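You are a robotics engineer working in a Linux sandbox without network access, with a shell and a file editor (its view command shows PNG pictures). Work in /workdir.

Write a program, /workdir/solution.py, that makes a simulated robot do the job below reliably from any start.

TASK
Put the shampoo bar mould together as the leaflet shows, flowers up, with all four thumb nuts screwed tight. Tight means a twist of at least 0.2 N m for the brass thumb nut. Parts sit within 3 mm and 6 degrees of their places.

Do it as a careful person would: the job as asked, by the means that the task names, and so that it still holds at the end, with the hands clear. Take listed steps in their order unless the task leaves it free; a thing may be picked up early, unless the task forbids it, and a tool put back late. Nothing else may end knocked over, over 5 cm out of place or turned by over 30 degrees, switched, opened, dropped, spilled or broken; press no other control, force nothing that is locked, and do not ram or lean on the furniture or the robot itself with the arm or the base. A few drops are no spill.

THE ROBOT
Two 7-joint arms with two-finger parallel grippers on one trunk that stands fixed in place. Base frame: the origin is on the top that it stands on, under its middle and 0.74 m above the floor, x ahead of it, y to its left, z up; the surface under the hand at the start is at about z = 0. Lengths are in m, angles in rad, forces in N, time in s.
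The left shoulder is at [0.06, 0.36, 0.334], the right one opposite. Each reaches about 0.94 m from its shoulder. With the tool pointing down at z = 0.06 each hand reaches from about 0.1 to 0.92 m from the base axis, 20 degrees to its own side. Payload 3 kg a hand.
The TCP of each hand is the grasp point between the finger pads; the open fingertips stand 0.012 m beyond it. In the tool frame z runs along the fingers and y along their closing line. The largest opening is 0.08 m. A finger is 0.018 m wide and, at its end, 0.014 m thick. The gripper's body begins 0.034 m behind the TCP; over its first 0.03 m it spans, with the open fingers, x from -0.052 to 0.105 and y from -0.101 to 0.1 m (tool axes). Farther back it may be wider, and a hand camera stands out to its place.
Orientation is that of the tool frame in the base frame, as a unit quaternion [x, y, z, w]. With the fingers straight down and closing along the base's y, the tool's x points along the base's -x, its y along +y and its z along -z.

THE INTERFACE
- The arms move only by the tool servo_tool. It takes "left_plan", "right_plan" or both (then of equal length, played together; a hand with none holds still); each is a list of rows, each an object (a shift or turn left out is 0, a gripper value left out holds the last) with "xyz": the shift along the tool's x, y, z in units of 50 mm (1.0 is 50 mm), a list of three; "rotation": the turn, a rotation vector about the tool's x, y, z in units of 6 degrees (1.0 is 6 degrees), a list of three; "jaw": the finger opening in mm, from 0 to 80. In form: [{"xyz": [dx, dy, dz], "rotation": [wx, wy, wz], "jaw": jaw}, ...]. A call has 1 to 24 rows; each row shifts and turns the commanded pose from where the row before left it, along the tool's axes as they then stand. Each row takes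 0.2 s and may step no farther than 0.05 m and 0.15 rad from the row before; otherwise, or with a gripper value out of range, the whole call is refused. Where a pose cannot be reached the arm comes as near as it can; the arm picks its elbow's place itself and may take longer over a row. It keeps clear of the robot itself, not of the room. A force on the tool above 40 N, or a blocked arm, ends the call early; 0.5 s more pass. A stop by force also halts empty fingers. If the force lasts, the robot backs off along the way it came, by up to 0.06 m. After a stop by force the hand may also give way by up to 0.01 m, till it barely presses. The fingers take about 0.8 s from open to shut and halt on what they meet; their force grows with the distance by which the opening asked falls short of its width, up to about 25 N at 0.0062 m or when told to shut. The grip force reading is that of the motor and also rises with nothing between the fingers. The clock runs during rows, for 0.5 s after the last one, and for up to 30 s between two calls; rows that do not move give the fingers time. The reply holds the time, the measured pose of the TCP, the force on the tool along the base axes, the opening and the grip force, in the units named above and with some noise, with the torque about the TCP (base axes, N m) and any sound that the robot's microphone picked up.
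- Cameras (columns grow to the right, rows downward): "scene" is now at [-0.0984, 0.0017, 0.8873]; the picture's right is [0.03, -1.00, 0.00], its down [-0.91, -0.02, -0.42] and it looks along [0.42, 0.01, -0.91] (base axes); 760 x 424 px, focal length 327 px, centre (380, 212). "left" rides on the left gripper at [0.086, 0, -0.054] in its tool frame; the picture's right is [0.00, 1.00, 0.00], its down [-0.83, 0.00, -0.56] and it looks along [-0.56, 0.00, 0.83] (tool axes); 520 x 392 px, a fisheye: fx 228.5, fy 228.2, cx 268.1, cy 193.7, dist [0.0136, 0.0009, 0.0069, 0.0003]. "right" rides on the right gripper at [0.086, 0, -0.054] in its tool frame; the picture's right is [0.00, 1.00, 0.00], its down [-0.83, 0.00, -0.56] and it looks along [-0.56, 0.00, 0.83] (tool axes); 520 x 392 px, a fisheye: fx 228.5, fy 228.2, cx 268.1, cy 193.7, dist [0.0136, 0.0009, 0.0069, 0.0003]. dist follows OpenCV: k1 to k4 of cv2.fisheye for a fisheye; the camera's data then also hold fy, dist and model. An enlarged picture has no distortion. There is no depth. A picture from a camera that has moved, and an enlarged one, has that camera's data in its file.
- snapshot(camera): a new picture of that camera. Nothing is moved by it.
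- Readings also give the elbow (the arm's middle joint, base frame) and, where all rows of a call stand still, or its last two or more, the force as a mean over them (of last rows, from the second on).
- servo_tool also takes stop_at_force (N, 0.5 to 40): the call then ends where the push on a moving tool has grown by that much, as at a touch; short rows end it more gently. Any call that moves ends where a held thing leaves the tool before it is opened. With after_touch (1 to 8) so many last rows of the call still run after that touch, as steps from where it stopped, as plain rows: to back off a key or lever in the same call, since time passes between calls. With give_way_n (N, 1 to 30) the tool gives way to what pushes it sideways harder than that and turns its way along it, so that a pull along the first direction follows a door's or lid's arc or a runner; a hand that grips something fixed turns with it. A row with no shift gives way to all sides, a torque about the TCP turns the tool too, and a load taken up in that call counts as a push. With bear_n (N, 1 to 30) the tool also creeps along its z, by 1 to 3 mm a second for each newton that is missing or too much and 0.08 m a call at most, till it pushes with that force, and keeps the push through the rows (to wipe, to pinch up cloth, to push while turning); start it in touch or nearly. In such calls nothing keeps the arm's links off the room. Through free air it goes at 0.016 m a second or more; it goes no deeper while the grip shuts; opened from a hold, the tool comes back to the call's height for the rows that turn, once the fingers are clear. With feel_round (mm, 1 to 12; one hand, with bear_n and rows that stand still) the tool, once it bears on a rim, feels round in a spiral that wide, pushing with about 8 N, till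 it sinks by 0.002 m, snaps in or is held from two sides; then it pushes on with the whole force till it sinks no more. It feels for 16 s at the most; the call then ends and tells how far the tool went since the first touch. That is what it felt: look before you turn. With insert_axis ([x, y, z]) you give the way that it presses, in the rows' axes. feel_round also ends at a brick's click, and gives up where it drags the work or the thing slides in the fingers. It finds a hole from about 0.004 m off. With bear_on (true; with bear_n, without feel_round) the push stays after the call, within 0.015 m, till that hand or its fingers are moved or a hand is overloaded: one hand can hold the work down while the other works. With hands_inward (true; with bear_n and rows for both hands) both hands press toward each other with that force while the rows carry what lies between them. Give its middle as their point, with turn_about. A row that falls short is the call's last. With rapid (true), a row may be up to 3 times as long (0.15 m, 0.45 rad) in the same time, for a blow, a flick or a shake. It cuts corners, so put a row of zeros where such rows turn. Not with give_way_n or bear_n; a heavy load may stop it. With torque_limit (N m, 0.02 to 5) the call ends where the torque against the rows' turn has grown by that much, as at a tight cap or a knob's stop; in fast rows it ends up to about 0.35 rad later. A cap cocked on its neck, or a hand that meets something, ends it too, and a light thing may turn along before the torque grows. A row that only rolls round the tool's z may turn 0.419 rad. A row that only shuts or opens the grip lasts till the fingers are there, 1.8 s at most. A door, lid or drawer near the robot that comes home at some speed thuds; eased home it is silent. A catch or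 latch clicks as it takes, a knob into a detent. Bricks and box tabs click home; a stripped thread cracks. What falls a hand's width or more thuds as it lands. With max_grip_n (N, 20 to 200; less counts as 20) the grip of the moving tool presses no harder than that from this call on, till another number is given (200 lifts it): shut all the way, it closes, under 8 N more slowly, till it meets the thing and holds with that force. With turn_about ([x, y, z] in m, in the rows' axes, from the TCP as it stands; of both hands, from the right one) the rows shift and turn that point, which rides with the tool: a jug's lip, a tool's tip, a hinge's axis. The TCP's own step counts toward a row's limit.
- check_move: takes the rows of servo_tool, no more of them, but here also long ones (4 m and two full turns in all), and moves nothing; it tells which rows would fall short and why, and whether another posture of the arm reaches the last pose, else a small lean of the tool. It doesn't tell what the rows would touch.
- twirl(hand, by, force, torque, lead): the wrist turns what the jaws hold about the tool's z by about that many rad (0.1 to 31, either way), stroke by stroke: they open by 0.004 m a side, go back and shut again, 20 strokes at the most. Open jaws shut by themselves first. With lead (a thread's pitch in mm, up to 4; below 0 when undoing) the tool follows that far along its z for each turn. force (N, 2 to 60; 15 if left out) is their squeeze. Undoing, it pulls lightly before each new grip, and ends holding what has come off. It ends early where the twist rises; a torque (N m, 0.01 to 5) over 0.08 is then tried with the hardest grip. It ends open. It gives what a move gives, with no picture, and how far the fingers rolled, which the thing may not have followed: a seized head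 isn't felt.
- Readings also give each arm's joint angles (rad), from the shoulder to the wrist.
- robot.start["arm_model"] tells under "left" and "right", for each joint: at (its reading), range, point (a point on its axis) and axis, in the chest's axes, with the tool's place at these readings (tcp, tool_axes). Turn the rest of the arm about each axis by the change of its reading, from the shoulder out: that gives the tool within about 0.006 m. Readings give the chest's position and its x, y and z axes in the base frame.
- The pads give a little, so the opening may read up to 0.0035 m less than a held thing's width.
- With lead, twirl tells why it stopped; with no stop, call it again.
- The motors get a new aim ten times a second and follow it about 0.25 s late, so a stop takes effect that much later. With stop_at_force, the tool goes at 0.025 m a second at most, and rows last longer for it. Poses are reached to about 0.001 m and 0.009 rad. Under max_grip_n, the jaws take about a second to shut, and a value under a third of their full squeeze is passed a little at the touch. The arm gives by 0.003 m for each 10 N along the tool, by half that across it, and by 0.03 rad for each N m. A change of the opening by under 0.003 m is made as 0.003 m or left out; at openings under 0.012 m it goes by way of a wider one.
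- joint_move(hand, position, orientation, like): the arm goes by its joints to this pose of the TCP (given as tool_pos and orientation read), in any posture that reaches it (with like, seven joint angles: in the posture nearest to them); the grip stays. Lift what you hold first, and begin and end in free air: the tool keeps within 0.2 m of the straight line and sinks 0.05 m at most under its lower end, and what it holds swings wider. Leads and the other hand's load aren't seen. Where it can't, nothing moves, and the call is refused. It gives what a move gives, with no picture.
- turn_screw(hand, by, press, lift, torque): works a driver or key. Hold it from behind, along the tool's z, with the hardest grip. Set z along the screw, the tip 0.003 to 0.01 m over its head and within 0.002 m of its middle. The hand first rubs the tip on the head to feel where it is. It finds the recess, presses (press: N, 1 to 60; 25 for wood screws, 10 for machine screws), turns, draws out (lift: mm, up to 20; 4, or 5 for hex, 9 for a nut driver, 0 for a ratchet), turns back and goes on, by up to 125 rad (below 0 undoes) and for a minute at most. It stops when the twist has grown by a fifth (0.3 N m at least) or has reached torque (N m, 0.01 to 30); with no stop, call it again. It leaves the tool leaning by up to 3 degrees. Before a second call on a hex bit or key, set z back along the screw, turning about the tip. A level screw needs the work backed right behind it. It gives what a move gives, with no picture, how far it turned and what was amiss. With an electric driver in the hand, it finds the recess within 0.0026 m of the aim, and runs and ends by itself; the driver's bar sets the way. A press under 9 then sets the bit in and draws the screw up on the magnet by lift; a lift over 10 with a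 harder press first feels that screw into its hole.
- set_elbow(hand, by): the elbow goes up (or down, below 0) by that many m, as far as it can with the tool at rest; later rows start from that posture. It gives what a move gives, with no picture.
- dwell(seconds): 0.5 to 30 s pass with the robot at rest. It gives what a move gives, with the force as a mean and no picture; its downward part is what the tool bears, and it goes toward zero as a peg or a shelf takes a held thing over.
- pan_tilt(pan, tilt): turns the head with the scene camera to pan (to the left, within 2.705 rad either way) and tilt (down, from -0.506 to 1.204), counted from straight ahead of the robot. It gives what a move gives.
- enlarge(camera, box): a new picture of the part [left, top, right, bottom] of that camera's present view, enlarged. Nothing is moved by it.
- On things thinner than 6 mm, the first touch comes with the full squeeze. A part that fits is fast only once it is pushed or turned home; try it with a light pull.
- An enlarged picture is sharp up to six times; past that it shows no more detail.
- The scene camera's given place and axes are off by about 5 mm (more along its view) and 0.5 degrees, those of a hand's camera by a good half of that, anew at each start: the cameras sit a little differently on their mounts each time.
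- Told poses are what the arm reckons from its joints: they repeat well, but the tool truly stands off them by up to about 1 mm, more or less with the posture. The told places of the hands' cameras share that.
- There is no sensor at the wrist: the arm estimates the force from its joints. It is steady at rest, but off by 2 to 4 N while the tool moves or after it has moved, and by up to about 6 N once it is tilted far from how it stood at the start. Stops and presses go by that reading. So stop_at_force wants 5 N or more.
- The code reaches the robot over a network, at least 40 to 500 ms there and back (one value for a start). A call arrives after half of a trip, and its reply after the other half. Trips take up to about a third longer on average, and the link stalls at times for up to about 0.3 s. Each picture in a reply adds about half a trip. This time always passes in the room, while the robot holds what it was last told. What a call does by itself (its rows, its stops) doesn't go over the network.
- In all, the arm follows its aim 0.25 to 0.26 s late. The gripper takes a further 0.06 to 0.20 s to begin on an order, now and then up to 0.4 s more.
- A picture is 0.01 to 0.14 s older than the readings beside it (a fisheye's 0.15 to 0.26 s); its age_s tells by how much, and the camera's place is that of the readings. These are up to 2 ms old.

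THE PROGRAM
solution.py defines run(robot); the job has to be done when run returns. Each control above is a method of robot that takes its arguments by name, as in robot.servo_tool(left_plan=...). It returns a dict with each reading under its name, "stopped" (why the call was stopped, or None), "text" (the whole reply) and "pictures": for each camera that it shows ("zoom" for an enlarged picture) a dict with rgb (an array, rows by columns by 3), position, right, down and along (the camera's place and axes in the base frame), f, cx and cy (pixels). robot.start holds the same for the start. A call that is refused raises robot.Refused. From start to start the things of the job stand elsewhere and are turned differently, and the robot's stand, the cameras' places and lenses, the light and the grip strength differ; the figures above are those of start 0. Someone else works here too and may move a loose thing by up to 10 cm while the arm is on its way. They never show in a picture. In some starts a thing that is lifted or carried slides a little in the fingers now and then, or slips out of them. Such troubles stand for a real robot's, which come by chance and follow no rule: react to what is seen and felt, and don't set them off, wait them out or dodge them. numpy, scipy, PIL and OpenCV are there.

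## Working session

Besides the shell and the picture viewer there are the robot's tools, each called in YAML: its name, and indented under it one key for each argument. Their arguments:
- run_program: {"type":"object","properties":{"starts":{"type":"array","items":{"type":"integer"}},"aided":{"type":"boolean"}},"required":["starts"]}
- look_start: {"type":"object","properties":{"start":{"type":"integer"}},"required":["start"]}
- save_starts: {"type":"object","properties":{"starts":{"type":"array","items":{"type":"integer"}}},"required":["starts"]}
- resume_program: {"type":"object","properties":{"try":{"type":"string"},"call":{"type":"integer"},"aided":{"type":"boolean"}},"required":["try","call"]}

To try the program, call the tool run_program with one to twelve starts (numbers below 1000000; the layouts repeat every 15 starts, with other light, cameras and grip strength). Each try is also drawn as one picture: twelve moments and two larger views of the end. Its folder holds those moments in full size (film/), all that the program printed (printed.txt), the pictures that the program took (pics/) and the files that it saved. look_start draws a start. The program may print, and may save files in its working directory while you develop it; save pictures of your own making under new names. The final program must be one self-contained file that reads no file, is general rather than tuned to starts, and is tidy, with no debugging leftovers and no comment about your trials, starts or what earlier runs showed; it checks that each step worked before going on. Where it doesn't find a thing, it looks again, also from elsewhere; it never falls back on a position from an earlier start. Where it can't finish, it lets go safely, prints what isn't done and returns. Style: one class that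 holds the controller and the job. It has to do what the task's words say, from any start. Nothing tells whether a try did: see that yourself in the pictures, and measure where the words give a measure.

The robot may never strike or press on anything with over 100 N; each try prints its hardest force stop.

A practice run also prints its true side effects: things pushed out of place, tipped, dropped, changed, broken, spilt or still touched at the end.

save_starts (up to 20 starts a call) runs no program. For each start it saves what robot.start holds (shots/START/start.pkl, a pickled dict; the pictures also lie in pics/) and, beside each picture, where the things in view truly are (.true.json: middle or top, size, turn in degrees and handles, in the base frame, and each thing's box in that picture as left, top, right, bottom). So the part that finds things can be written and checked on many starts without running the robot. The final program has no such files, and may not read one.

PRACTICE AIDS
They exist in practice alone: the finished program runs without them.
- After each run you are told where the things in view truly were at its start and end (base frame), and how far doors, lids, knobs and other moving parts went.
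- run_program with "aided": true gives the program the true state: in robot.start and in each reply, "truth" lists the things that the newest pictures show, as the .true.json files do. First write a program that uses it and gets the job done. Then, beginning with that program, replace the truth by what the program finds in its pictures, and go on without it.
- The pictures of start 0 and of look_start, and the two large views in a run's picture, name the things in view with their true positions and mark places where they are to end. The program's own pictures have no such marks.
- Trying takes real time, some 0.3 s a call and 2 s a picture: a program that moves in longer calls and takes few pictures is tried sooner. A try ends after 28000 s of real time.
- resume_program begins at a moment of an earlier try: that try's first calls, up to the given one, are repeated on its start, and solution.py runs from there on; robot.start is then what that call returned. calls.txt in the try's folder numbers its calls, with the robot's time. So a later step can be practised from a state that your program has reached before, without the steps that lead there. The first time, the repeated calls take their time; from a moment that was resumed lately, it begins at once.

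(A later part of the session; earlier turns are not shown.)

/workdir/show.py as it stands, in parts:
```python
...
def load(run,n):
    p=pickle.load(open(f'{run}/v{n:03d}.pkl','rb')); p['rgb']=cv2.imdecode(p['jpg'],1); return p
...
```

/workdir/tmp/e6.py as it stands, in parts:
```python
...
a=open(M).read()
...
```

run_program:
  starts: [195,196,197,198,199,200,201,202,203,204,205,206]

```text
start 195: the program ran to its end; ended at 1221 s after 665 calls; force stops 0; side effects: none; picture: runs/035_start195/film.png
truly, at the start (base frame, m): mould base middle [0.307, 0.104, 0.053], turned 167.0 degrees; flower plate middle [0.428, -0.07, 0.013], turned 0.0 degrees; short wall middle [0.368, 0.372, 0.034], turned 0.0 degrees; long wall middle [0.368, 0.28, 0.031], turned 0.0 degrees; short divider middle [0.428, -0.205, 0.026], turned 0.0 degrees; clamp bar middle [0.458, 0.498, 0.014], turned -18.0 degrees; flower plate middle [0.428, -0.148, 0.013], turned 0.0 degrees; short wall middle [0.368, 0.418, 0.034], turned 0.0 degrees; long wall middle [0.368, 0.326, 0.031], turned 0.0 degrees; short divider middle [0.428, -0.252, 0.026], turned 0.0 degrees; clamp bar middle [0.308, -0.15, 0.014], turned -90.0 degrees; long divider middle [0.493, 0.11, 0.031], turned -90.0 degrees; brass thumb nut middle [0.269, -0.045, 0.015], turned -5.0 degrees; brass thumb nut middle [0.121, -0.136, 0.007], turned 20.0 degrees; brass thumb nut middle [0.241, -0.32, 0.007], turned 108.0 degrees; brass thumb nut middle [0.125, -0.241, 0.007], turned 83.0 degrees
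truly, at the end (base frame, m): mould base middle [0.307, 0.104, 0.053], turned 166.0 degrees; flower plate middle [0.301, 0.078, 0.033], turned -14.0 degrees; short wall middle [0.225, 0.125, 0.049], turned -104.0 degrees; long wall middle [0.293, 0.048, 0.051], turned 166.0 degrees; short divider middle [0.281, 0.111, 0.056], turned 76.0 degrees; clamp bar middle [0.211, 0.128, 0.08], turned -104.0 degrees; flower plate middle [0.314, 0.13, 0.033], turned -14.0 degrees; short wall middle [0.39, 0.084, 0.049], turned 76.0 degrees; long wall middle [0.321, 0.161, 0.051], turned -14.0 degrees; short divider middle [0.333, 0.098, 0.056], turned 76.0 degrees; clamp bar middle [0.404, 0.08, 0.08], turned -104.0 degrees; long divider middle [0.307, 0.104, 0.051], turned 166.0 degrees; brass thumb nut middle [0.192, 0.054, 0.093], turned 151.0 degrees; brass thumb nut middle [0.386, 0.006, 0.093], turned -175.0 degrees; brass thumb nut middle [0.228, 0.202, 0.093], turned -55.0 degrees; brass thumb nut middle [0.423, 0.154, 0.093], turned -176.0 degrees

start 196: the program ran to its end; ended at 1000 s after 596 calls; force stops 0; side effects: none; picture: runs/035_start196/film.png
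truly, at the start (base frame, m): mould base middle [0.284, 0.112, 0.053], turned 97.0 degrees; flower plate middle [0.428, -0.07, 0.013], turned 0.0 degrees; short wall middle [0.368, 0.372, 0.034], turned 0.0 degrees; long wall middle [0.368, 0.28, 0.031], turned 0.0 degrees; short divider middle [0.428, -0.205, 0.026], turned 0.0 degrees; clamp bar middle [0.379, 0.505, 0.014], turned 7.0 degrees; flower plate middle [0.428, -0.148, 0.013], turned 0.0 degrees; short wall middle [0.368, 0.418, 0.034], turned 0.0 degrees; long wall middle [0.368, 0.326, 0.031], turned 0.0 degrees; short divider middle [0.428, -0.252, 0.026], turned 0.0 degrees; clamp bar middle [0.308, -0.15, 0.014], turned -90.0 degrees; long divider middle [0.493, 0.11, 0.031], turned -90.0 degrees; brass thumb nut middle [0.097, -0.019, 0.007], turned -63.0 degrees; brass thumb nut middle [0.231, -0.155, 0.015], turned -76.0 degrees; brass thumb nut middle [0.273, -0.324, 0.007], turned -179.0 degrees; brass thumb nut middle [0.164, -0.176, 0.007], turned 29.0 degrees
truly, at the end (base frame, m): mould base middle [0.282, 0.111, 0.053], turned 97.0 degrees; flower plate middle [0.255, 0.107, 0.033], turned 97.0 degrees; short wall middle [0.272, 0.195, 0.049], turned -173.0 degrees; long wall middle [0.224, 0.104, 0.051], turned 97.0 degrees; short divider middle [0.279, 0.137, 0.056], turned 7.0 degrees; clamp bar middle [0.293, 0.011, 0.08], turned 7.0 degrees; flower plate middle [0.309, 0.113, 0.033], turned -83.0 degrees; short wall middle [0.292, 0.026, 0.049], turned 7.0 degrees; long wall middle [0.339, 0.118, 0.051], turned -83.0 degrees; short divider middle [0.285, 0.084, 0.056], turned -173.0 degrees; clamp bar middle [0.271, 0.21, 0.08], turned -173.0 degrees; long divider middle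 [0.282, 0.111, 0.051], turned -83.0 degrees; brass thumb nut middle [0.195, 0.201, 0.093], turned 124.0 degrees; brass thumb nut middle [0.346, 0.219, 0.093], turned 46.0 degrees; brass thumb nut middle [0.369, 0.02, 0.093], turned 30.0 degrees; brass thumb nut middle [0.218, 0.003, 0.093], turned 126.0 degrees

start 197: the program ran to its end; ended at 1272 s after 686 calls; force stops 0; side effects: none; picture: runs/035_start197/film.png
truly, at the start (base frame, m): mould base middle [0.283, 0.11, 0.053], turned -90.0 degrees; flower plate middle [0.378, -0.07, 0.013], turned 0.0 degrees; short wall middle [0.318, 0.372, 0.034], turned 0.0 degrees; long wall middle [0.318, 0.28, 0.031], turned 0.0 degrees; short divider middle [0.378, -0.205, 0.026], turned 0.0 degrees; clamp bar middle [0.318, 0.468, 0.014], turned 0.0 degrees; flower plate middle [0.378, -0.148, 0.013], turned 0.0 degrees; short wall middle [0.318, 0.418, 0.034], turned 0.0 degrees; long wall middle [0.318, 0.326, 0.031], turned 0.0 degrees; short divider middle [0.378, -0.252, 0.026], turned 0.0 degrees; clamp bar middle [0.232, -0.133, 0.014], turned -83.0 degrees; long divider middle [0.443, 0.11, 0.031], turned -90.0 degrees; brass thumb nut middle [0.117, -0.011, 0.007], turned 167.0 degrees; brass thumb nut middle [0.112, -0.101, 0.007], turned -30.0 degrees; brass thumb nut middle [0.195, -0.315, 0.007], turned 115.0 degrees; brass thumb nut middle [0.248, -0.319, 0.007], turned -174.0 degrees
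truly, at the end (base frame, m): mould base middle [0.283, 0.11, 0.053], turned -91.0 degrees; flower plate middle [0.256, 0.111, 0.033], turned -90.0 degrees; short wall middle [0.284, 0.195, 0.049], turned 0.0 degrees; long wall middle [0.341, 0.11, 0.051], turned 90.0 degrees; short divider middle [0.284, 0.138, 0.056], turned 0.0 degrees; clamp bar middle [0.282, 0.011, 0.08], turned 0.0 degrees; flower plate middle [0.31, 0.11, 0.033], turned 90.0 degrees; short wall middle [0.282, 0.025, 0.049], turned 0.0 degrees; long wall middle [0.225, 0.111, 0.051], turned -90.0 degrees; short divider middle [0.284, 0.084, 0.056], turned 179.0 degrees; clamp bar middle [0.283, 0.211, 0.08], turned 0.0 degrees; long divider middle [0.283, 0.111, 0.051], turned -90.0 degrees; brass thumb nut middle [0.208, 0.211, 0.093], turned 146.0 degrees; brass thumb nut middle [0.36, 0.21, 0.093], turned -39.0 degrees; brass thumb nut middle [0.358, 0.01, 0.093], turned 118.0 degrees; brass thumb nut middle [0.206, 0.011, 0.093], turned -179.0 degrees

start 198: the program ran to its end; ended at 1062 s after 625 calls; force stops 0; side effects: none; picture: runs/035_start198/film.png
truly, at the start (base frame, m): mould base middle [0.271, 0.143, 0.053], turned -48.0 degrees; flower plate middle [0.428, -0.07, 0.013], turned 0.0 degrees; short wall middle [0.368, 0.372, 0.034], turned 0.0 degrees; long wall middle [0.458, 0.096, 0.031], turned 96.0 degrees; short divider middle [0.428, -0.205, 0.026], turned 0.0 degrees; clamp bar middle [0.371, 0.501, 0.014], turned -3.0 degrees; flower plate middle [0.428, -0.148, 0.013], turned 0.0 degrees; short wall middle [0.368, 0.418, 0.034], turned 0.0 degrees; long wall middle [0.368, 0.326, 0.031], turned 0.0 degrees; short divider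 middle [0.428, -0.252, 0.026], turned 0.0 degrees; clamp bar middle [0.308, -0.15, 0.014], turned -90.0 degrees; long divider middle [0.493, 0.11, 0.031], turned -90.0 degrees; brass thumb nut middle [0.135, -0.047, 0.007], turned -92.0 degrees; brass thumb nut middle [0.214, -0.125, 0.015], turned 72.0 degrees; brass thumb nut middle [0.251, -0.285, 0.015], turned -4.0 degrees; brass thumb nut middle [0.213, -0.191, 0.015], turned -146.0 degrees
truly, at the end (base frame, m): mould base middle [0.276, 0.141, 0.053], turned -49.0 degrees; flower plate middle [0.256, 0.124, 0.033], turned -50.0 degrees; short wall middle [0.221, 0.206, 0.049], turned -139.0 degrees; long wall middle [0.321, 0.179, 0.051], turned 131.0 degrees; short divider middle [0.26, 0.162, 0.056], turned 41.0 degrees; clamp bar middle [0.341, 0.066, 0.08], turned 41.0 degrees; flower plate middle [0.296, 0.159, 0.033], turned 131.0 degrees; short wall middle [0.332, 0.077, 0.049], turned 41.0 degrees; long wall middle [0.233, 0.103, 0.051], turned -49.0 degrees; short divider middle [0.295, 0.121, 0.056], turned 41.0 degrees; clamp bar middle [0.212, 0.217, 0.08], turned -140.0 degrees; long divider middle [0.277, 0.141, 0.051], turned -49.0 degrees; brass thumb nut middle [0.153, 0.168, 0.093], turned -60.0 degrees; brass thumb nut middle [0.399, 0.115, 0.093], turned -83.0 degrees; brass thumb nut middle [0.269, 0.267, 0.093], turned 29.0 degrees; brass thumb nut middle [0.283, 0.016, 0.093], turned -105.0 degrees

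start 199: the program ran to its end; ended at 1067 s after 667 calls; force stops 0; side effects: none; picture: runs/035_start199/film.png
truly, at the start (base frame, m): mould base middle [0.325, 0.096, 0.053], turned 163.0 degrees; flower plate middle [0.428, -0.07, 0.013], turned 0.0 degrees; short wall middle [0.368, 0.372, 0.034], turned 0.0 degrees; long wall middle [0.368, 0.28, 0.031], turned 0.0 degrees; short divider middle [0.428, -0.205, 0.026], turned 0.0 degrees; clamp bar middle [0.329, 0.499, 0.014], turned -166.0 degrees; flower plate middle [0.473, -0.157, 0.013], turned -5.0 degrees; short wall middle [0.368, 0.418, 0.034], turned 0.0 degrees; long wall middle [0.368, 0.326, 0.031], turned 0.0 degrees; short divider middle [0.428, -0.252, 0.026], turned 0.0 degrees; clamp bar middle [0.308, -0.15, 0.014], turned -90.0 degrees; long divider middle [0.493, 0.11, 0.031], turned -90.0 degrees; brass thumb nut middle [0.071, 0.043, 0.007], turned 13.0 degrees; brass thumb nut middle [0.262, -0.105, 0.015], turned -40.0 degrees; brass thumb nut middle [0.058, -0.233, 0.007], turned 116.0 degrees; brass thumb nut middle [0.199, -0.169, 0.01], turned 154.0 degrees
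truly, at the end (base frame, m): mould base middle [0.323, 0.096, 0.053], turned 165.0 degrees; flower plate middle [0.316, 0.07, 0.033], turned -15.0 degrees; short wall middle [0.241, 0.119, 0.049], turned -105.0 degrees; long wall middle [0.307, 0.04, 0.051], turned -15.0 degrees; short divider middle [0.296, 0.103, 0.056], turned -106.0 degrees; clamp bar middle [0.419, 0.07, 0.08], turned 74.0 degrees; flower plate middle [0.33, 0.123, 0.033], turned -15.0 degrees; short wall middle [0.405, 0.073, 0.049], turned -105.0 degrees; long wall middle [0.338, 0.152, 0.051], turned -16.0 degrees; short divider middle [0.349, 0.088, 0.056], turned -106.0 degrees; clamp bar middle [0.227, 0.123, 0.08], turned -106.0 degrees; long divider middle [0.323, 0.096, 0.051], turned -15.0 degrees; brass thumb nut middle [0.439, 0.143, 0.093], turned -163.0 degrees; brass thumb nut middle [0.206, 0.049, 0.093], turned -143.0 degrees; brass thumb nut middle [0.247, 0.196, 0.093], turned 34.0 degrees; brass thumb nut middle [0.399, -0.004, 0.093], turned -126.0 degrees

start 200: the program ran to its end; ended at 1159 s after 599 calls; force stops 0; side effects: none; picture: runs/035_start200/film.png
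truly, at the start (base frame, m): mould base middle [0.291, 0.049, 0.053], turned -99.0 degrees; flower plate middle [0.428, -0.12, 0.013], turned 0.0 degrees; short wall middle [0.368, 0.322, 0.034], turned 0.0 degrees; long wall middle [0.368, 0.23, 0.031], turned 0.0 degrees; short divider middle [0.428, -0.255, 0.026], turned 0.0 degrees; clamp bar middle [0.401, 0.451, 0.014], turned -5.0 degrees; flower plate middle [0.428, -0.198, 0.013], turned 0.0 degrees; short wall middle [0.368, 0.368, 0.034], turned 0.0 degrees; long wall middle [0.368, 0.276, 0.031], turned 0.0 degrees; short divider middle [0.428, -0.302, 0.026], turned 0.0 degrees; clamp bar middle [0.308, -0.2, 0.014], turned -90.0 degrees; long divider middle [0.493, 0.06, 0.031], turned -90.0 degrees; brass thumb nut middle [0.246, -0.11, 0.015], turned -90.0 degrees; brass thumb nut middle [0.172, -0.134, 0.007], turned 0.0 degrees; brass thumb nut middle [0.279, -0.339, 0.015], turned 39.0 degrees; brass thumb nut middle [0.119, -0.213, 0.007], turned 18.0 degrees
truly, at the end (base frame, m): mould base middle [0.293, 0.045, 0.053], turned -99.0 degrees; flower plate middle [0.32, 0.041, 0.033], turned -99.0 degrees; short wall middle [0.28, -0.039, 0.049], turned -9.0 degrees; long wall middle [0.236, 0.054, 0.051], turned 81.0 degrees; short divider middle [0.289, 0.019, 0.056], turned 171.0 degrees; clamp bar middle [0.308, 0.143, 0.08], turned -9.0 degrees; flower plate middle [0.266, 0.049, 0.033], turned 81.0 degrees; short wall middle [0.306, 0.129, 0.049], turned -9.0 degrees; long wall middle [0.35, 0.036, 0.051], turned 81.0 degrees; short divider middle [0.298, 0.072, 0.056], turned 171.0 degrees; clamp bar middle [0.278, -0.053, 0.08], turned 171.0 degrees; long divider middle [0.293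, 0.045, 0.051], turned -99.0 degrees; brass thumb nut middle [0.383, 0.132, 0.093], turned 165.0 degrees; brass thumb nut middle [0.352, -0.065, 0.093], turned 81.0 degrees; brass thumb nut middle [0.202, -0.042, 0.093], turned 141.0 degrees; brass thumb nut middle [0.233, 0.156, 0.093], turned -141.0 degrees

start 201: the program ran to its end; ended at 1314 s after 624 calls; force stops 0; side effects: none; picture: runs/035_start201/film.png
truly, at the start (base frame, m): mould base middle [0.29, 0.124, 0.053], turned 167.0 degrees; flower plate middle [0.428, -0.07, 0.013], turned 0.0 degrees; short wall middle [0.368, 0.372, 0.034], turned 0.0 degrees; long wall middle [0.368, 0.28, 0.031], turned 0.0 degrees; short divider middle [0.428, -0.205, 0.026], turned 0.0 degrees; clamp bar middle [0.435, 0.521, 0.01], turned 0.0 degrees; flower plate middle [0.428, -0.148, 0.013], turned 0.0 degrees; short wall middle [0.368, 0.418, 0.034], turned 0.0 degrees; long wall middle [0.368, 0.326, 0.031], turned 0.0 degrees; short divider middle [0.428, -0.252, 0.026], turned 0.0 degrees; clamp bar middle [0.308, -0.15, 0.014], turned -90.0 degrees; long divider middle [0.493, 0.11, 0.031], turned -90.0 degrees; brass thumb nut middle [0.209, -0.064, 0.015], turned -67.0 degrees; brass thumb nut middle [0.246, -0.12, 0.015], turned -90.0 degrees; brass thumb nut middle [0.154, -0.183, 0.007], turned -39.0 degrees; brass thumb nut middle [0.247, -0.323, 0.007], turned -64.0 degrees
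truly, at the end (base frame, m): mould base middle [0.292, 0.124, 0.053], turned 166.0 degrees; flower plate middle [0.285, 0.099, 0.033], turned -14.0 degrees; short wall middle [0.21, 0.145, 0.049], turned -104.0 degrees; long wall middle [0.278, 0.068, 0.051], turned 166.0 degrees; short divider middle [0.266, 0.131, 0.056], turned -104.0 degrees; clamp bar middle [0.389, 0.1, 0.08], turned -105.0 degrees; flower plate middle [0.298, 0.151, 0.033], turned -14.0 degrees; short wall middle [0.375, 0.103, 0.049], turned 76.0 degrees; long wall middle [0.307, 0.181, 0.051], turned -14.0 degrees; short divider middle [0.318, 0.118, 0.056], turned -104.0 degrees; clamp bar middle [0.196, 0.15, 0.08], turned -105.0 degrees; long divider middle [0.292, 0.124, 0.051], turned 166.0 degrees; brass thumb nut middle [0.214, 0.223, 0.093], turned -166.0 degrees; brass thumb nut middle [0.176, 0.076, 0.093], turned 166.0 degrees; brass thumb nut middle [0.37, 0.026, 0.093], turned -54.0 degrees; brass thumb nut middle [0.408, 0.173, 0.093], turned 109.0 degrees

start 202: the program ran to its end; ended at 995 s after 613 calls; force stops 0; side effects: none; picture: runs/035_start202/film.png
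truly, at the start (base frame, m): mould base middle [0.274, 0.1, 0.053], turned 18.0 degrees; flower plate middle [0.428, -0.07, 0.013], turned 0.0 degrees; short wall middle [0.368, 0.372, 0.034], turned 0.0 degrees; long wall middle [0.368, 0.28, 0.031], turned 0.0 degrees; short divider middle [0.428, -0.205, 0.026], turned 0.0 degrees; clamp bar middle [0.458, 0.509, 0.014], turned -8.0 degrees; flower plate middle [0.428, -0.148, 0.013], turned 0.0 degrees; short wall middle [0.368, 0.418, 0.034], turned 0.0 degrees; long wall middle [0.368, 0.326, 0.031], turned 0.0 degrees; short divider middle [0.428, -0.252, 0.026], turned 0.0 degrees; clamp bar middle [0.316, -0.132, 0.014], turned 93.0 degrees; long divider middle [0.493, 0.11, 0.031], turned -90.0 degrees; brass thumb nut middle [0.246, -0.06, 0.015], turned -90.0 degrees; brass thumb nut middle [0.13, -0.102, 0.007], turned -17.0 degrees; brass thumb nut middle [0.311, -0.299, 0.009], turned -103.0 degrees; brass thumb nut middle [0.239, -0.324, 0.007], turned 79.0 degrees
truly, at the end (base frame, m): mould base middle [0.236, 0.147, 0.052], turned -11.0 degrees; flower plate middle [0.232, 0.121, 0.031], turned -10.0 degrees; short wall middle [0.153, 0.163, 0.045], turned 79.0 degrees; long wall middle [0.247, 0.204, 0.05], turned -11.0 degrees; short divider middle [0.21, 0.153, 0.054], turned 80.0 degrees; clamp bar middle [0.333, 0.13, 0.081], turned -101.0 degrees; flower plate middle [0.241, 0.174, 0.032], turned 170.0 degrees; short wall middle [0.32, 0.132, 0.049], turned -101.0 degrees; long wall middle [0.226, 0.09, 0.05], turned 170.0 degrees; short divider middle [0.263, 0.143, 0.055], turned 79.0 degrees; clamp bar middle [0.137, 0.166, 0.077], turned 79.0 degrees; long divider middle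 [0.237, 0.148, 0.05], turned -10.0 degrees; brass thumb nut middle [0.151, 0.241, 0.09], turned -114.0 degrees; brass thumb nut middle [0.123, 0.091, 0.09], turned 144.0 degrees; brass thumb nut middle [0.348, 0.203, 0.094], turned 54.0 degrees; brass thumb nut middle [0.32, 0.054, 0.093], turned 76.0 degrees

start 203: the program ran to its end; ended at 1342 s after 669 calls; force stops 2, the hardest at 40 N; side effects: none; picture: runs/035_start203/film.png
truly, at the start (base frame, m): mould base middle [0.333, 0.01, 0.053], turned -90.0 degrees; flower plate middle [0.428, -0.17, 0.013], turned 0.0 degrees; short wall middle [0.368, 0.272, 0.034], turned 0.0 degrees; long wall middle [0.368, 0.18, 0.031], turned 0.0 degrees; short divider middle [0.428, -0.305, 0.026], turned 0.0 degrees; clamp bar middle [0.412, 0.408, 0.014], turned -167.0 degrees; flower plate middle [0.428, -0.248, 0.013], turned 0.0 degrees; short wall middle [0.368, 0.318, 0.034], turned 0.0 degrees; long wall middle [0.368, 0.226, 0.031], turned 0.0 degrees; short divider middle [0.428, -0.352, 0.026], turned 0.0 degrees; clamp bar middle [0.308, -0.25, 0.014], turned -90.0 degrees; long divider middle [0.493, 0.01, 0.031], turned -90.0 degrees; brass thumb nut middle [0.088, -0.1, 0.007], turned 100.0 degrees; brass thumb nut middle [0.219, -0.24, 0.015], turned -93.0 degrees; brass thumb nut middle [0.199, -0.377, 0.009], turned -9.0 degrees; brass thumb nut middle [0.249, -0.291, 0.015], turned -83.0 degrees
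truly, at the end (base frame, m): mould base middle [0.336, 0.008, 0.053], turned -93.0 degrees; flower plate middle [0.309, 0.009, 0.033], turned -92.0 degrees; short wall middle [0.34, 0.093, 0.049], turned 177.0 degrees; long wall middle [0.278, 0.011, 0.051], turned 88.0 degrees; short divider middle [0.338, 0.035, 0.056], turned 177.0 degrees; clamp bar middle [0.34, 0.109, 0.08], turned -2.0 degrees; flower plate middle [0.363, 0.007, 0.033], turned 87.0 degrees; short wall middle [0.332, -0.077, 0.049], turned -3.0 degrees; long wall middle [0.394, 0.006, 0.051], turned 87.0 degrees; short divider middle [0.335, -0.019, 0.056], turned 177.0 degrees; clamp bar middle [0.331, -0.091, 0.08], turned 177.0 degrees; long divider middle [0.336, 0.008, 0.051], turned -93.0 degrees; brass thumb nut middle [0.255, -0.088, 0.093], turned -110.0 degrees; brass thumb nut middle [0.264, 0.112, 0.093], turned 174.0 degrees; brass thumb nut middle [0.407, -0.095, 0.093], turned 45.0 degrees; brass thumb nut middle [0.416, 0.105, 0.093], turned -92.0 degrees

start 204: the program ran to its end; ended at 1238 s after 642 calls; force stops 0; side effects: none; picture: runs/035_start204/film.png
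truly, at the start (base frame, m): mould base middle [0.316, 0.115, 0.053], turned 1.0 degrees; flower plate middle [0.428, -0.07, 0.013], turned 0.0 degrees; short wall middle [0.368, 0.372, 0.034], turned 0.0 degrees; long wall middle [0.401, 0.299, 0.031], turned 179.0 degrees; short divider middle [0.428, -0.205, 0.026], turned 0.0 degrees; clamp bar middle [0.356, 0.516, 0.013], turned 51.0 degrees; flower plate middle [0.428, -0.148, 0.013], turned 0.0 degrees; short wall middle [0.368, 0.418, 0.034], turned 0.0 degrees; long wall middle [0.368, 0.326, 0.031], turned 0.0 degrees; short divider middle [0.428, -0.252, 0.026], turned 0.0 degrees; clamp bar middle [0.308, -0.15, 0.014], turned -90.0 degrees; long divider middle [0.493, 0.11, 0.031], turned -90.0 degrees; brass thumb nut middle [0.119, 0.036, 0.007], turned 65.0 degrees; brass thumb nut middle [0.063, -0.12, 0.007], turned 49.0 degrees; brass thumb nut middle [0.113, -0.209, 0.007], turned -11.0 degrees; brass thumb nut middle [0.305, -0.323, 0.007], turned 29.0 degrees
truly, at the end (base frame, m): mould base middle [0.313, 0.117, 0.053], turned 1.0 degrees; flower plate middle [0.314, 0.09, 0.033], turned 1.0 degrees; short wall middle [0.229, 0.116, 0.049], turned -89.0 degrees; long wall middle [0.314, 0.058, 0.051], turned 1.0 degrees; short divider middle [0.287, 0.117, 0.056], turned -89.0 degrees; clamp bar middle [0.413, 0.118, 0.08], turned 91.0 degrees; flower plate middle [0.313, 0.144, 0.033], turned -179.0 degrees; short wall middle [0.398, 0.117, 0.049], turned -89.0 degrees; long wall middle [0.313, 0.175, 0.051], turned -179.0 degrees; short divider middle [0.341, 0.118, 0.056], turned -89.0 degrees; clamp bar middle [0.214, 0.115, 0.08], turned -89.0 degrees; long divider middle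 [0.313, 0.117, 0.051], turned -179.0 degrees; brass thumb nut middle [0.212, 0.192, 0.093], turned 146.0 degrees; brass thumb nut middle [0.414, 0.042, 0.093], turned -153.0 degrees; brass thumb nut middle [0.412, 0.194, 0.093], turned 84.0 degrees; brass thumb nut middle [0.214, 0.04, 0.093], turned -2.0 degrees

start 205: the program ran to its end; ended at 1004 s after 601 calls; force stops 0; side effects: none; picture: runs/035_start205/film.png
truly, at the start (base frame, m): mould base middle [0.333, 0.01, 0.053], turned -90.0 degrees; flower plate middle [0.428, -0.17, 0.013], turned 0.0 degrees; short wall middle [0.368, 0.272, 0.034], turned 0.0 degrees; long wall middle [0.39, 0.18, 0.031], turned -171.0 degrees; short divider middle [0.428, -0.305, 0.026], turned 0.0 degrees; clamp bar middle [0.399, 0.393, 0.014], turned 156.0 degrees; flower plate middle [0.428, -0.248, 0.013], turned 0.0 degrees; short wall middle [0.368, 0.318, 0.034], turned 0.0 degrees; long wall middle [0.368, 0.226, 0.031], turned 0.0 degrees; short divider middle [0.428, -0.352, 0.026], turned 0.0 degrees; clamp bar middle [0.308, -0.25, 0.014], turned -90.0 degrees; long divider middle [0.493, 0.01, 0.031], turned -90.0 degrees; brass thumb nut middle [0.268, -0.156, 0.015], turned 83.0 degrees; brass thumb nut middle [0.135, -0.187, 0.007], turned 175.0 degrees; brass thumb nut middle [0.258, -0.399, 0.009], turned -140.0 degrees; brass thumb nut middle [0.27, -0.309, 0.015], turned 166.0 degrees
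truly, at the end (base frame, m): mould base middle [0.337, 0.003, 0.053], turned -91.0 degrees; flower plate middle [0.31, 0.003, 0.033], turned 89.0 degrees; short wall middle [0.338, 0.088, 0.049], turned 179.0 degrees; long wall middle [0.395, 0.003, 0.051], turned -91.0 degrees; short divider middle [0.338, 0.03, 0.056], turned 179.0 degrees; clamp bar middle [0.335, -0.097, 0.08], turned -1.0 degrees; flower plate middle [0.364, 0.002, 0.033], turned -91.0 degrees; short wall middle [0.335, -0.082, 0.049], turned -1.0 degrees; long wall middle [0.279, 0.004, 0.051], turned 89.0 degrees; short divider middle [0.337, -0.024, 0.056], turned 179.0 degrees; clamp bar middle [0.338, 0.103, 0.08], turned -1.0 degrees; long divider middle [0.337, 0.003, 0.051], turned -91.0 degrees; brass thumb nut middle [0.259, -0.095, 0.093], turned 84.0 degrees; brass thumb nut middle [0.414, 0.102, 0.093], turned 74.0 degrees; brass thumb nut middle [0.411, -0.098, 0.093], turned -172.0 degrees; brass thumb nut middle [0.262, 0.105, 0.093], turned 148.0 degrees

start 206: the program ran to its end; ended at 1005 s after 626 calls; force stops 0; side effects: none; picture: runs/035_start206/film.png
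truly, at the start (base frame, m): mould base middle [0.301, 0.125, 0.053], turned -8.0 degrees; flower plate middle [0.438, -0.074, 0.013], turned 0.0 degrees; short wall middle [0.38, 0.369, 0.034], turned 0.0 degrees; long wall middle [0.379, 0.277, 0.031], turned 0.0 degrees; short divider middle [0.437, -0.209, 0.026], turned 0.0 degrees; clamp bar middle [0.468, 0.502, 0.014], turned 161.0 degrees; flower plate middle [0.437, -0.152, 0.013], turned 0.0 degrees; short wall middle [0.38, 0.415, 0.034], turned 0.0 degrees; long wall middle [0.379, 0.323, 0.031], turned 0.0 degrees; short divider middle [0.437, -0.256, 0.026], turned 0.0 degrees; clamp bar middle [0.317, -0.153, 0.014], turned -90.0 degrees; long divider middle [0.503, 0.106, 0.031], turned -90.0 degrees; brass thumb nut middle [0.299, -0.027, 0.015], turned -128.0 degrees; brass thumb nut middle [0.192, -0.1, 0.007], turned 158.0 degrees; brass thumb nut middle [0.28, -0.164, 0.015], turned -96.0 degrees; brass thumb nut middle [0.2, -0.165, 0.007], turned 92.0 degrees
truly, at the end (base frame, m): mould base middle [0.296, 0.124, 0.052], turned -10.0 degrees; flower plate middle [0.292, 0.098, 0.032], turned 170.0 degrees; short wall middle [0.212, 0.139, 0.046], turned 80.0 degrees; long wall middle [0.286, 0.067, 0.05], turned 170.0 degrees; short divider middle [0.269, 0.128, 0.054], turned 80.0 degrees; clamp bar middle [0.197, 0.142, 0.078], turned 80.0 degrees; flower plate middle [0.301, 0.15, 0.032], turned -10.0 degrees; short wall middle [0.38, 0.109, 0.049], turned -100.0 degrees; long wall middle [0.306, 0.181, 0.05], turned -10.0 degrees; short divider middle [0.322, 0.119, 0.055], turned -100.0 degrees; clamp bar middle [0.393, 0.106, 0.081], turned -100.0 degrees; long divider middle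 [0.296, 0.124, 0.05], turned -10.0 degrees; brass thumb nut middle [0.21, 0.216, 0.091], turned -56.0 degrees; brass thumb nut middle [0.407, 0.181, 0.094], turned -141.0 degrees; brass thumb nut middle [0.184, 0.066, 0.091], turned 121.0 degrees; brass thumb nut middle [0.381, 0.032, 0.094], turned -8.0 degrees
```

```bash
cd /workdir; for s in $(seq 195 206); do echo $s $(wc -c < runs/035_start$s/printed.txt) $(grep -c enlarge runs/035_start$s/calls.txt); done; ls runs/035_start202 runs/035_start202/film; ls runs/035_start202/pics | head -20; head -5 runs/035_start202/calls.txt; cat runs/035_start202/printed.txt
```

```text
195 0 26
196 0 16
197 0 18
198 0 18
199 0 18
200 0 14
201 0 26
202 0 18
203 0 26
204 0 14
205 0 14
206 0 18
runs/035_start202:
calls.txt
film
film.png
pics
printed.txt
solution.py

runs/035_start202/film:
00_0s.png
01_31s.png
02_71s.png
03_110s.png
04_157s.png
05_231s.png
06_358s.png
07_498s.png
08_650s.png
09_766s.png
10_895s.png
11_995s.png
000_left.json
000_left.png
000_right.json
000_right.png
000_scene.json
000_scene.png
005_scene.json
005_scene.png
006_zoom.json
006_zoom.png
007_zoom.json
007_zoom.png
008_zoom.json
008_zoom.png
009_zoom.json
009_zoom.png
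012_zoom.json
012_zoom.png
014_zoom.json
014_zoom.png
1 1.1 s pan_tilt
2 3.4 s joint_move
3 5.6 s joint_move
4 5.7 s snapshot
5 5.8 s enlarge
```

View /workdir/runs/035_start202/film.png

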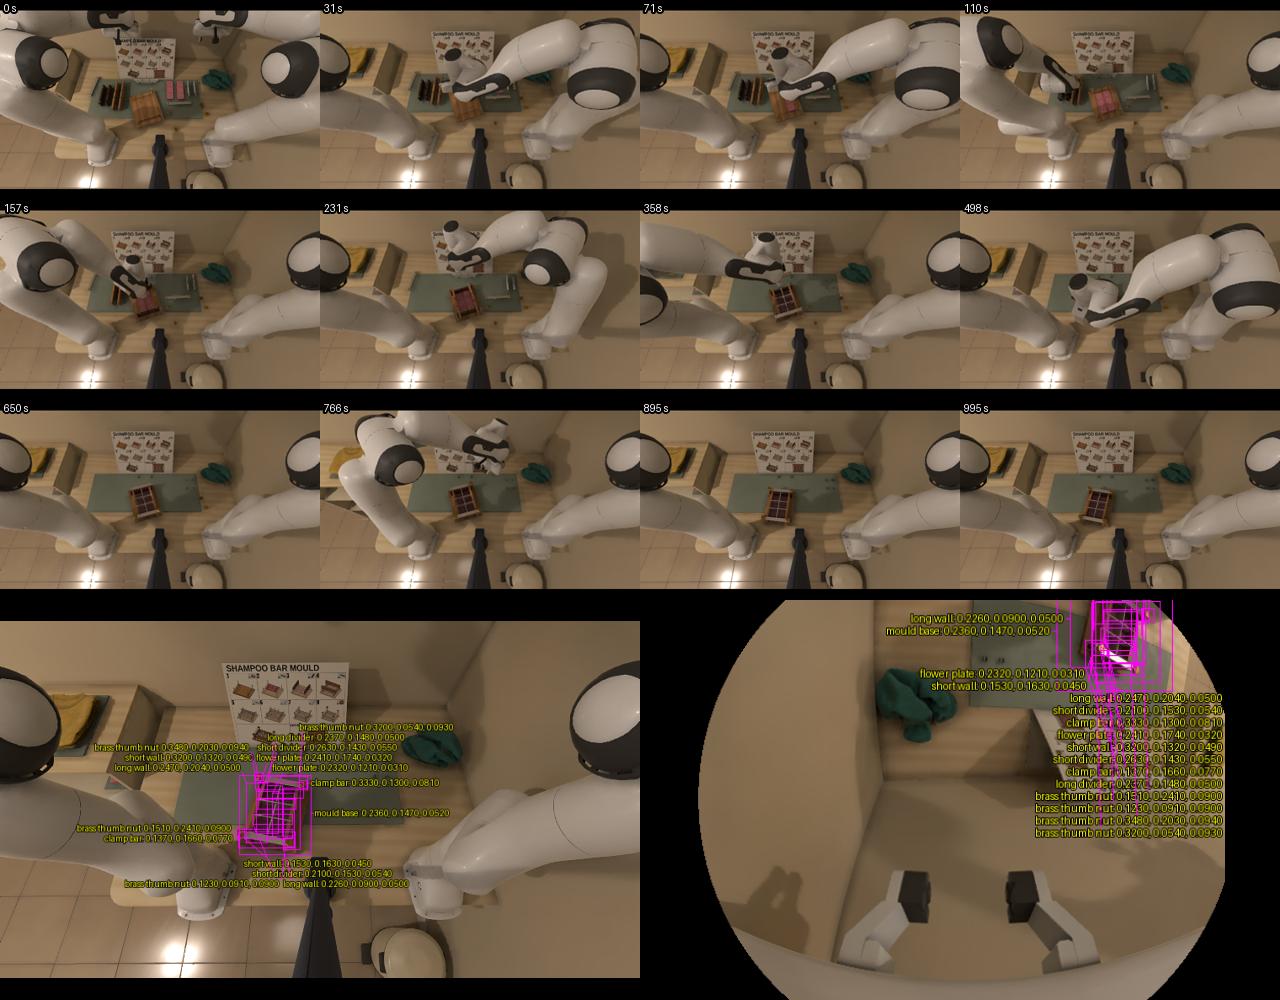

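```bash
cd /workdir; awk '$2>370 && $2<800' runs/035_start202/calls.txt | awk '{printf "%s:%s:%s ", $1,$2,substr($4,1,4)} END{print ""}' | fold -w 220; ls runs/035_start202/pics | grep png | tr '\n' ' ' | fold -w 220; cat runs/035_start202/pics/$(ls runs/035_start202/pics | grep json | tail -1)
```

```text
276:372.5:join 277:374.0:serv 278:374.1:snap 279:376.4:serv 280:378.7:join 281:380.3:serv 282:380.3:snap 283:382.1:serv 284:382.1:snap 285:384.3:serv 286:385.4:serv 287:386.8:serv 288:387.7:serv 289:389.1:serv 290:391.9:
join 291:394.6:join 292:394.7:snap 293:396.6:serv 294:396.6:snap 295:397.8:serv 296:399.9:serv 297:399.9:snap 298:401.3:serv 299:402.6:serv 300:402.7:snap 301:403.9:serv 302:410.7:join 303:411.9:serv 304:411.9:snap 305:4
14.6:serv 306:414.7:snap 307:415.7:serv 308:421.5:serv 309:427.2:serv 310:433.0:serv 311:438.7:serv 312:438.8:snap 313:439.9:serv 314:445.8:serv 315:451.6:serv 316:457.3:serv 317:460.7:serv 318:460.8:snap 319:461.8:serv 
320:463.0:serv 321:464.5:serv 322:467.4:join 323:470.3:join 324:471.9:serv 325:471.9:snap 326:473.7:serv 327:473.8:snap 328:476.1:serv 329:477.2:serv 330:478.6:serv 331:479.6:serv 332:480.7:serv 333:482.4:join 334:482.5:
snap 335:484.3:serv 336:484.4:snap 337:485.6:serv 338:487.5:serv 339:487.6:snap 340:489.8:serv 341:489.9:snap 342:491.3:serv 343:492.7:serv 344:492.7:snap 345:494.0:serv 346:497.9:join 347:499.1:serv 348:499.2:snap 349:5
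01.6:serv 350:501.7:snap 351:502.7:serv 352:508.5:serv 353:514.2:serv 354:520.0:serv 355:526.1:serv 356:526.2:snap 357:528.1:serv 358:534.3:serv 359:540.0:serv 360:545.9:serv 361:548.8:serv 362:548.9:snap 363:550.0:serv 
364:550.9:serv 365:555.3:serv 366:558.8:serv 367:558.9:snap 368:559.9:serv 369:561.1:serv 370:562.6:serv 371:566.5:serv 372:566.6:snap 373:567.6:serv 374:568.6:serv 375:570.9:serv 376:575.1:serv 377:575.1:snap 378:576.2:
serv 379:577.4:serv 380:578.2:serv 381:581.8:serv 382:581.8:snap 383:582.9:serv 384:583.8:serv 385:584.7:serv 386:588.4:serv 387:588.4:snap 388:590.2:serv 389:591.4:serv 390:592.5:serv 391:593.9:join 392:595.1:serv 393:5
95.1:snap 394:597.7:serv 395:597.7:snap 396:598.7:serv 397:599.7:serv 398:605.8:serv 399:609.4:serv 400:609.5:snap 401:610.5:serv 402:611.5:serv 403:617.2:serv 404:621.3:serv 405:621.3:snap 406:622.4:serv 407:623.3:serv 
408:624.1:serv 409:627.7:serv 410:627.7:snap 411:628.8:serv 412:630.0:serv 413:630.8:serv 414:634.3:serv 415:634.4:snap 416:635.5:serv 417:636.6:serv 418:637.5:serv 419:641.1:serv 420:641.2:snap 421:642.3:serv 422:643.5:
serv 423:645.1:serv 424:649.9:join 425:653.1:join 426:654.7:serv 427:654.8:snap 428:656.8:serv 429:656.8:snap 430:659.0:serv 431:660.0:serv 432:661.4:serv 433:662.3:serv 434:663.7:serv 435:666.2:join 436:666.3:snap 437:6
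68.3:serv 438:668.4:snap 439:669.5:serv 440:671.6:serv 441:671.6:snap 442:672.9:serv 443:674.2:serv 444:674.2:snap 445:675.7:serv 446:678.6:serv 447:680.0:serv 448:680.1:snap 449:681.5:serv 450:684.7:serv 451:686.0:serv 
452:686.1:snap 453:687.2:serv 454:690.4:join 455:691.6:serv 456:691.6:snap 457:694.0:serv 458:694.0:snap 459:695.7:serv 460:701.5:serv 461:707.2:serv 462:713.0:serv 463:718.9:serv 464:719.0:snap 465:720.1:serv 466:725.9:
serv 467:731.8:serv 468:737.8:serv 469:742.7:serv 470:742.8:snap 471:743.8:serv 472:744.9:serv 473:749.8:serv 474:753.1:join 475:755.3:serv 476:755.3:snap 477:756.9:serv 478:756.9:snap 479:758.7:serv 480:759.7:serv 481:7
61.0:serv 482:762.1:serv 483:763.5:serv 484:765.8:join 485:767.3:serv 486:767.5:snap 487:768.7:serv 488:770.3:serv 489:771.5:serv 490:772.8:serv 491:774.7:serv 492:779.7:join 493:781.3:serv 494:781.3:snap 495:783.3:serv 
496:783.4:snap 497:785.7:serv 498:786.7:serv 499:788.0:serv 500:789.0:serv 501:790.1:serv 502:794.1:join 503:794.2:snap 504:796.4:serv 505:796.4:snap 506:797.7:serv 507:799.2:serv 508:799.3:snap 
000_left.png 000_right.png 000_scene.png 005_scene.png 006_zoom.png 007_zoom.png 008_zoom.png 009_zoom.png 012_zoom.png 014_zoom.png 017_zoom.png 021_zoom.png 023_zoom.png 026_zoom.png 028_scene.png 029_zoom.png 030_zoom
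.png 031_zoom.png 032_zoom.png 036_right.png 038_right.png 047_right.png 049_right.png 053_right.png 056_right.png 063_left.png 065_left.png 074_left.png 076_left.png 079_left.png 083_left.png 088_left.png 090_left.png 0
99_left.png 101_left.png 104_left.png 108_left.png 111_left.png 113_left.png 117_left.png 122_left.png 124_left.png 132_left.png 134_left.png 137_left.png 141_left.png 144_left.png 147_left.png 152_left.png 154_left.png 
162_left.png 164_left.png 168_left.png 171_left.png 177_right.png 179_right.png 186_right.png 189_right.png 192_right.png 195_right.png 200_right.png 202_right.png 209_right.png 212_right.png 215_right.png 218_right.png 
223_right.png 225_right.png 233_right.png 235_right.png 238_right.png 241_right.png 246_right.png 248_right.png 255_right.png 258_right.png 261_right.png 264_right.png 270_left.png 272_left.png 279_left.png 281_left.png 
284_left.png 288_left.png 292_left.png 294_left.png 302_left.png 304_left.png 307_left.png 310_left.png 314_left.png 319_left.png 321_left.png 329_left.png 331_left.png 335_left.png 338_left.png 342_left.png 344_left.png
 351_left.png 358_left.png 366_right.png 368_right.png 375_right.png 377_right.png 380_right.png 382_right.png 385_right.png 390_right.png 392_right.png 399_right.png 405_right.png 411_right.png 416_right.png 421_right.p
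ng 426_right.png 432_right.png 438_right.png 440_right.png 445_right.png 451_right.png 456_right.png 461_right.png 466_right.png 474_left.png 476_left.png 483_left.png 485_left.png 488_left.png 491_left.png 495_left.png 
500_left.png 504_left.png 506_left.png 512_left.png 519_left.png 525_left.png 527_left.png 536_left.png 544_left.png 546_left.png 553_left.png 555_left.png 558_left.png 560_left.png 563_left.png 568_left.png 570_left.png
 576_left.png 583_left.png 586_left.png 591_left.png 596_left.png 599_scene.png 600_zoom.png 601_zoom.png 602_zoom.png 603_zoom.png 606_left.png 608_left.png 613_left.png 618_left.png 623_left.png 628_left.png 634_left.p
ng 637_left.png 642_left.png 647_left.png 652_left.png 657_left.png 662_left.png {"position": [0.2429, 0.0192, 0.155], "right": [-0.4124, 0.9109, -0.002], "down": [0.7552, 0.3431, 0.5587], "along": [0.5096, 0.2289, -0.8295], "f": 228.5, "cx": 268.1, "cy": 193.7, "fy": 228.2, "dist": [0.0136, 0.0009, 0.0069, 0.0003], "model": "fisheye", "age_s": 0.191}
```

```bash
cd /workdir; cat > tmp/m2.py <<'E'
import sys,cv2,numpy as np,glob
run=glob.glob('/workdir/runs/'+sys.argv[1])[0]; ims=[]
for n in sys.argv[2:]:
    f=glob.glob(f'{run}/pics/{int(n):03d}_*.png')[0]; im=cv2.imread(f); im=(255*(im/255.)**0.7).astype(np.uint8)
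    im=cv2.resize(im,(400,302)); cv2.putText(im,f.split('/')[-1][:-4],(4,18),0,0.6,(0,255,255),2); ims.append(im)
while len(ims)%4: ims.append(ims[0]*0)
cv2.imwrite('/workdir/tmp/m.png',np.vstack([np.hstack(ims[i:i+4]) for i in range(0,len(ims),4)]))
E
python tmp/m2.py 035_start202 377 380 385 392 399 405 411 416 421 426 432 438 440 445 451 456; python - <<'E'
import json,glob,numpy as np
for f in sorted(glob.glob('/workdir/runs/035_start202/pics/*.json')):
    n=int(f.split('/')[-1][:3])
    if n>325 and 'zoom' not in f:
        j=json.load(open(f)); a=np.array(j['along']); r=np.array(j['right'])
        yaw=np.arctan2(a[1],a[0]); p=np.array(j['position'])+0.086*np.array([np.cos(yaw),np.sin(yaw),0])-[0,0,0.054]
        print(f.split('/')[-1][:-5],(p*1000).round(),round(np.degrees(yaw)),end=' | ')
E
```

```text
329_left [203.  -4. 210.] 109 | 331_left [204.  -4. 118.] 109 | 335_left [204.  -4. 107.] 108 | 338_left [203.  -3. 167.] 108 | 342_left [204.  -3. 136.] 5 | 344_left [204.  -4. 101.] 5 | 351_left [204.  -4. 101.] 6 | 358_left [204.  -3. 101.] 6 | 366_right [245. -58.  83.] 90 | 368_right [245. -60.  48.] 90 | 375_right [154. 142. 210.] 108 | 377_right [155. 141. 119.] 108 | 380_right [155. 142. 108.] 108 | 382_right [155. 142. 104.] 108 | 385_right [155. 141. 165.] 108 | 390_right [153. 143. 135.] -117 | 392_right [153. 144. 100.] -117 | 399_right [153. 145. 100.] -116 | 405_right [153. 145.  99.] -116 | 411_right [152. 145. 100.] -116 | 416_right [154. 147.  98.] -117 | 421_right [152. 147. 100.] -117 | 426_right [154. 147.  99.] -117 | 432_right [153. 147. 100.] -117 | 438_right [193.   3. 136.] -126 | 440_right [196.   3. 100.] -126 | 445_right [196.   3. 100.] -126 | 451_right [196.   2. 100.] -126 | 456_right [197.   3. 100.] -126 | 461_right [196.   4.  99.]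 -126 | 466_right [196.   4.  99.] -126 | 474_left [ 237. -324.   74.] 180 | 476_left [ 240. -323.   39.] 180 | 483_left [389.  58. 210.] -73 | 485_left [386.  60. 118.] -73 | 488_left [387.  58. 107.] -74 | 491_left [387.  59. 167.] -73 | 495_left [387.  59. 166.] -73 | 500_left [387.  59. 167.] -73 | 504_left [387.  57. 135.] 31 | 506_left [387.  59. 101.] 31 | 512_left [387.  59. 102.] 31 | 519_left [386.  59. 102.] 31 | 525_left [ 312. -346.  101.] -89 | 527_left [ 309. -333.   68.] -91 | 536_left [427. -53.  93.] -46 | 544_left [407. -30.  83.] 135 | 546_left [408. -31.  48.] 135 | 553_left [342. 206. 210.] -73 | 555_left [343. 206. 117.] -73 | 558_left [344. 206. 111.] -73 | 560_left [343. 206. 106.] -73 | 563_left [342. 206. 163.] -73 | 568_left [343. 203. 135.] 45 | 570_left [343. 204. 100.] 45 | 576_left [343. 204. 101.] 45 | 583_left [343. 205. 101.] 45 | 586_left [343. 205. 101.] 45 | 591_left [343. 204. 101.] 45 | 596_left [342. 204. 101.] 44 | 599_scene [-13.  -0. 833.] 0 | 606_left [344. 203. 137.] 45 | 608_left [344. 203. 100.] 45 | 613_left [344. 203. 101.] 45 | 618_left [345. 203. 101.] 46 | 623_left [346. 201. 102.] 45 | 628_left [346. 201. 102.] 44 | 634_left [319.  52. 136.] 24 | 637_left [320.  53. 100.] 24 | 642_left [319.  53. 100.] 24 | 647_left [319.  54. 102.] 24 | 652_left [320.  54. 101.] 23 | 657_left [320.  55. 101.] 24 | 662_left [321.  54. 101.] 24 | 
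```

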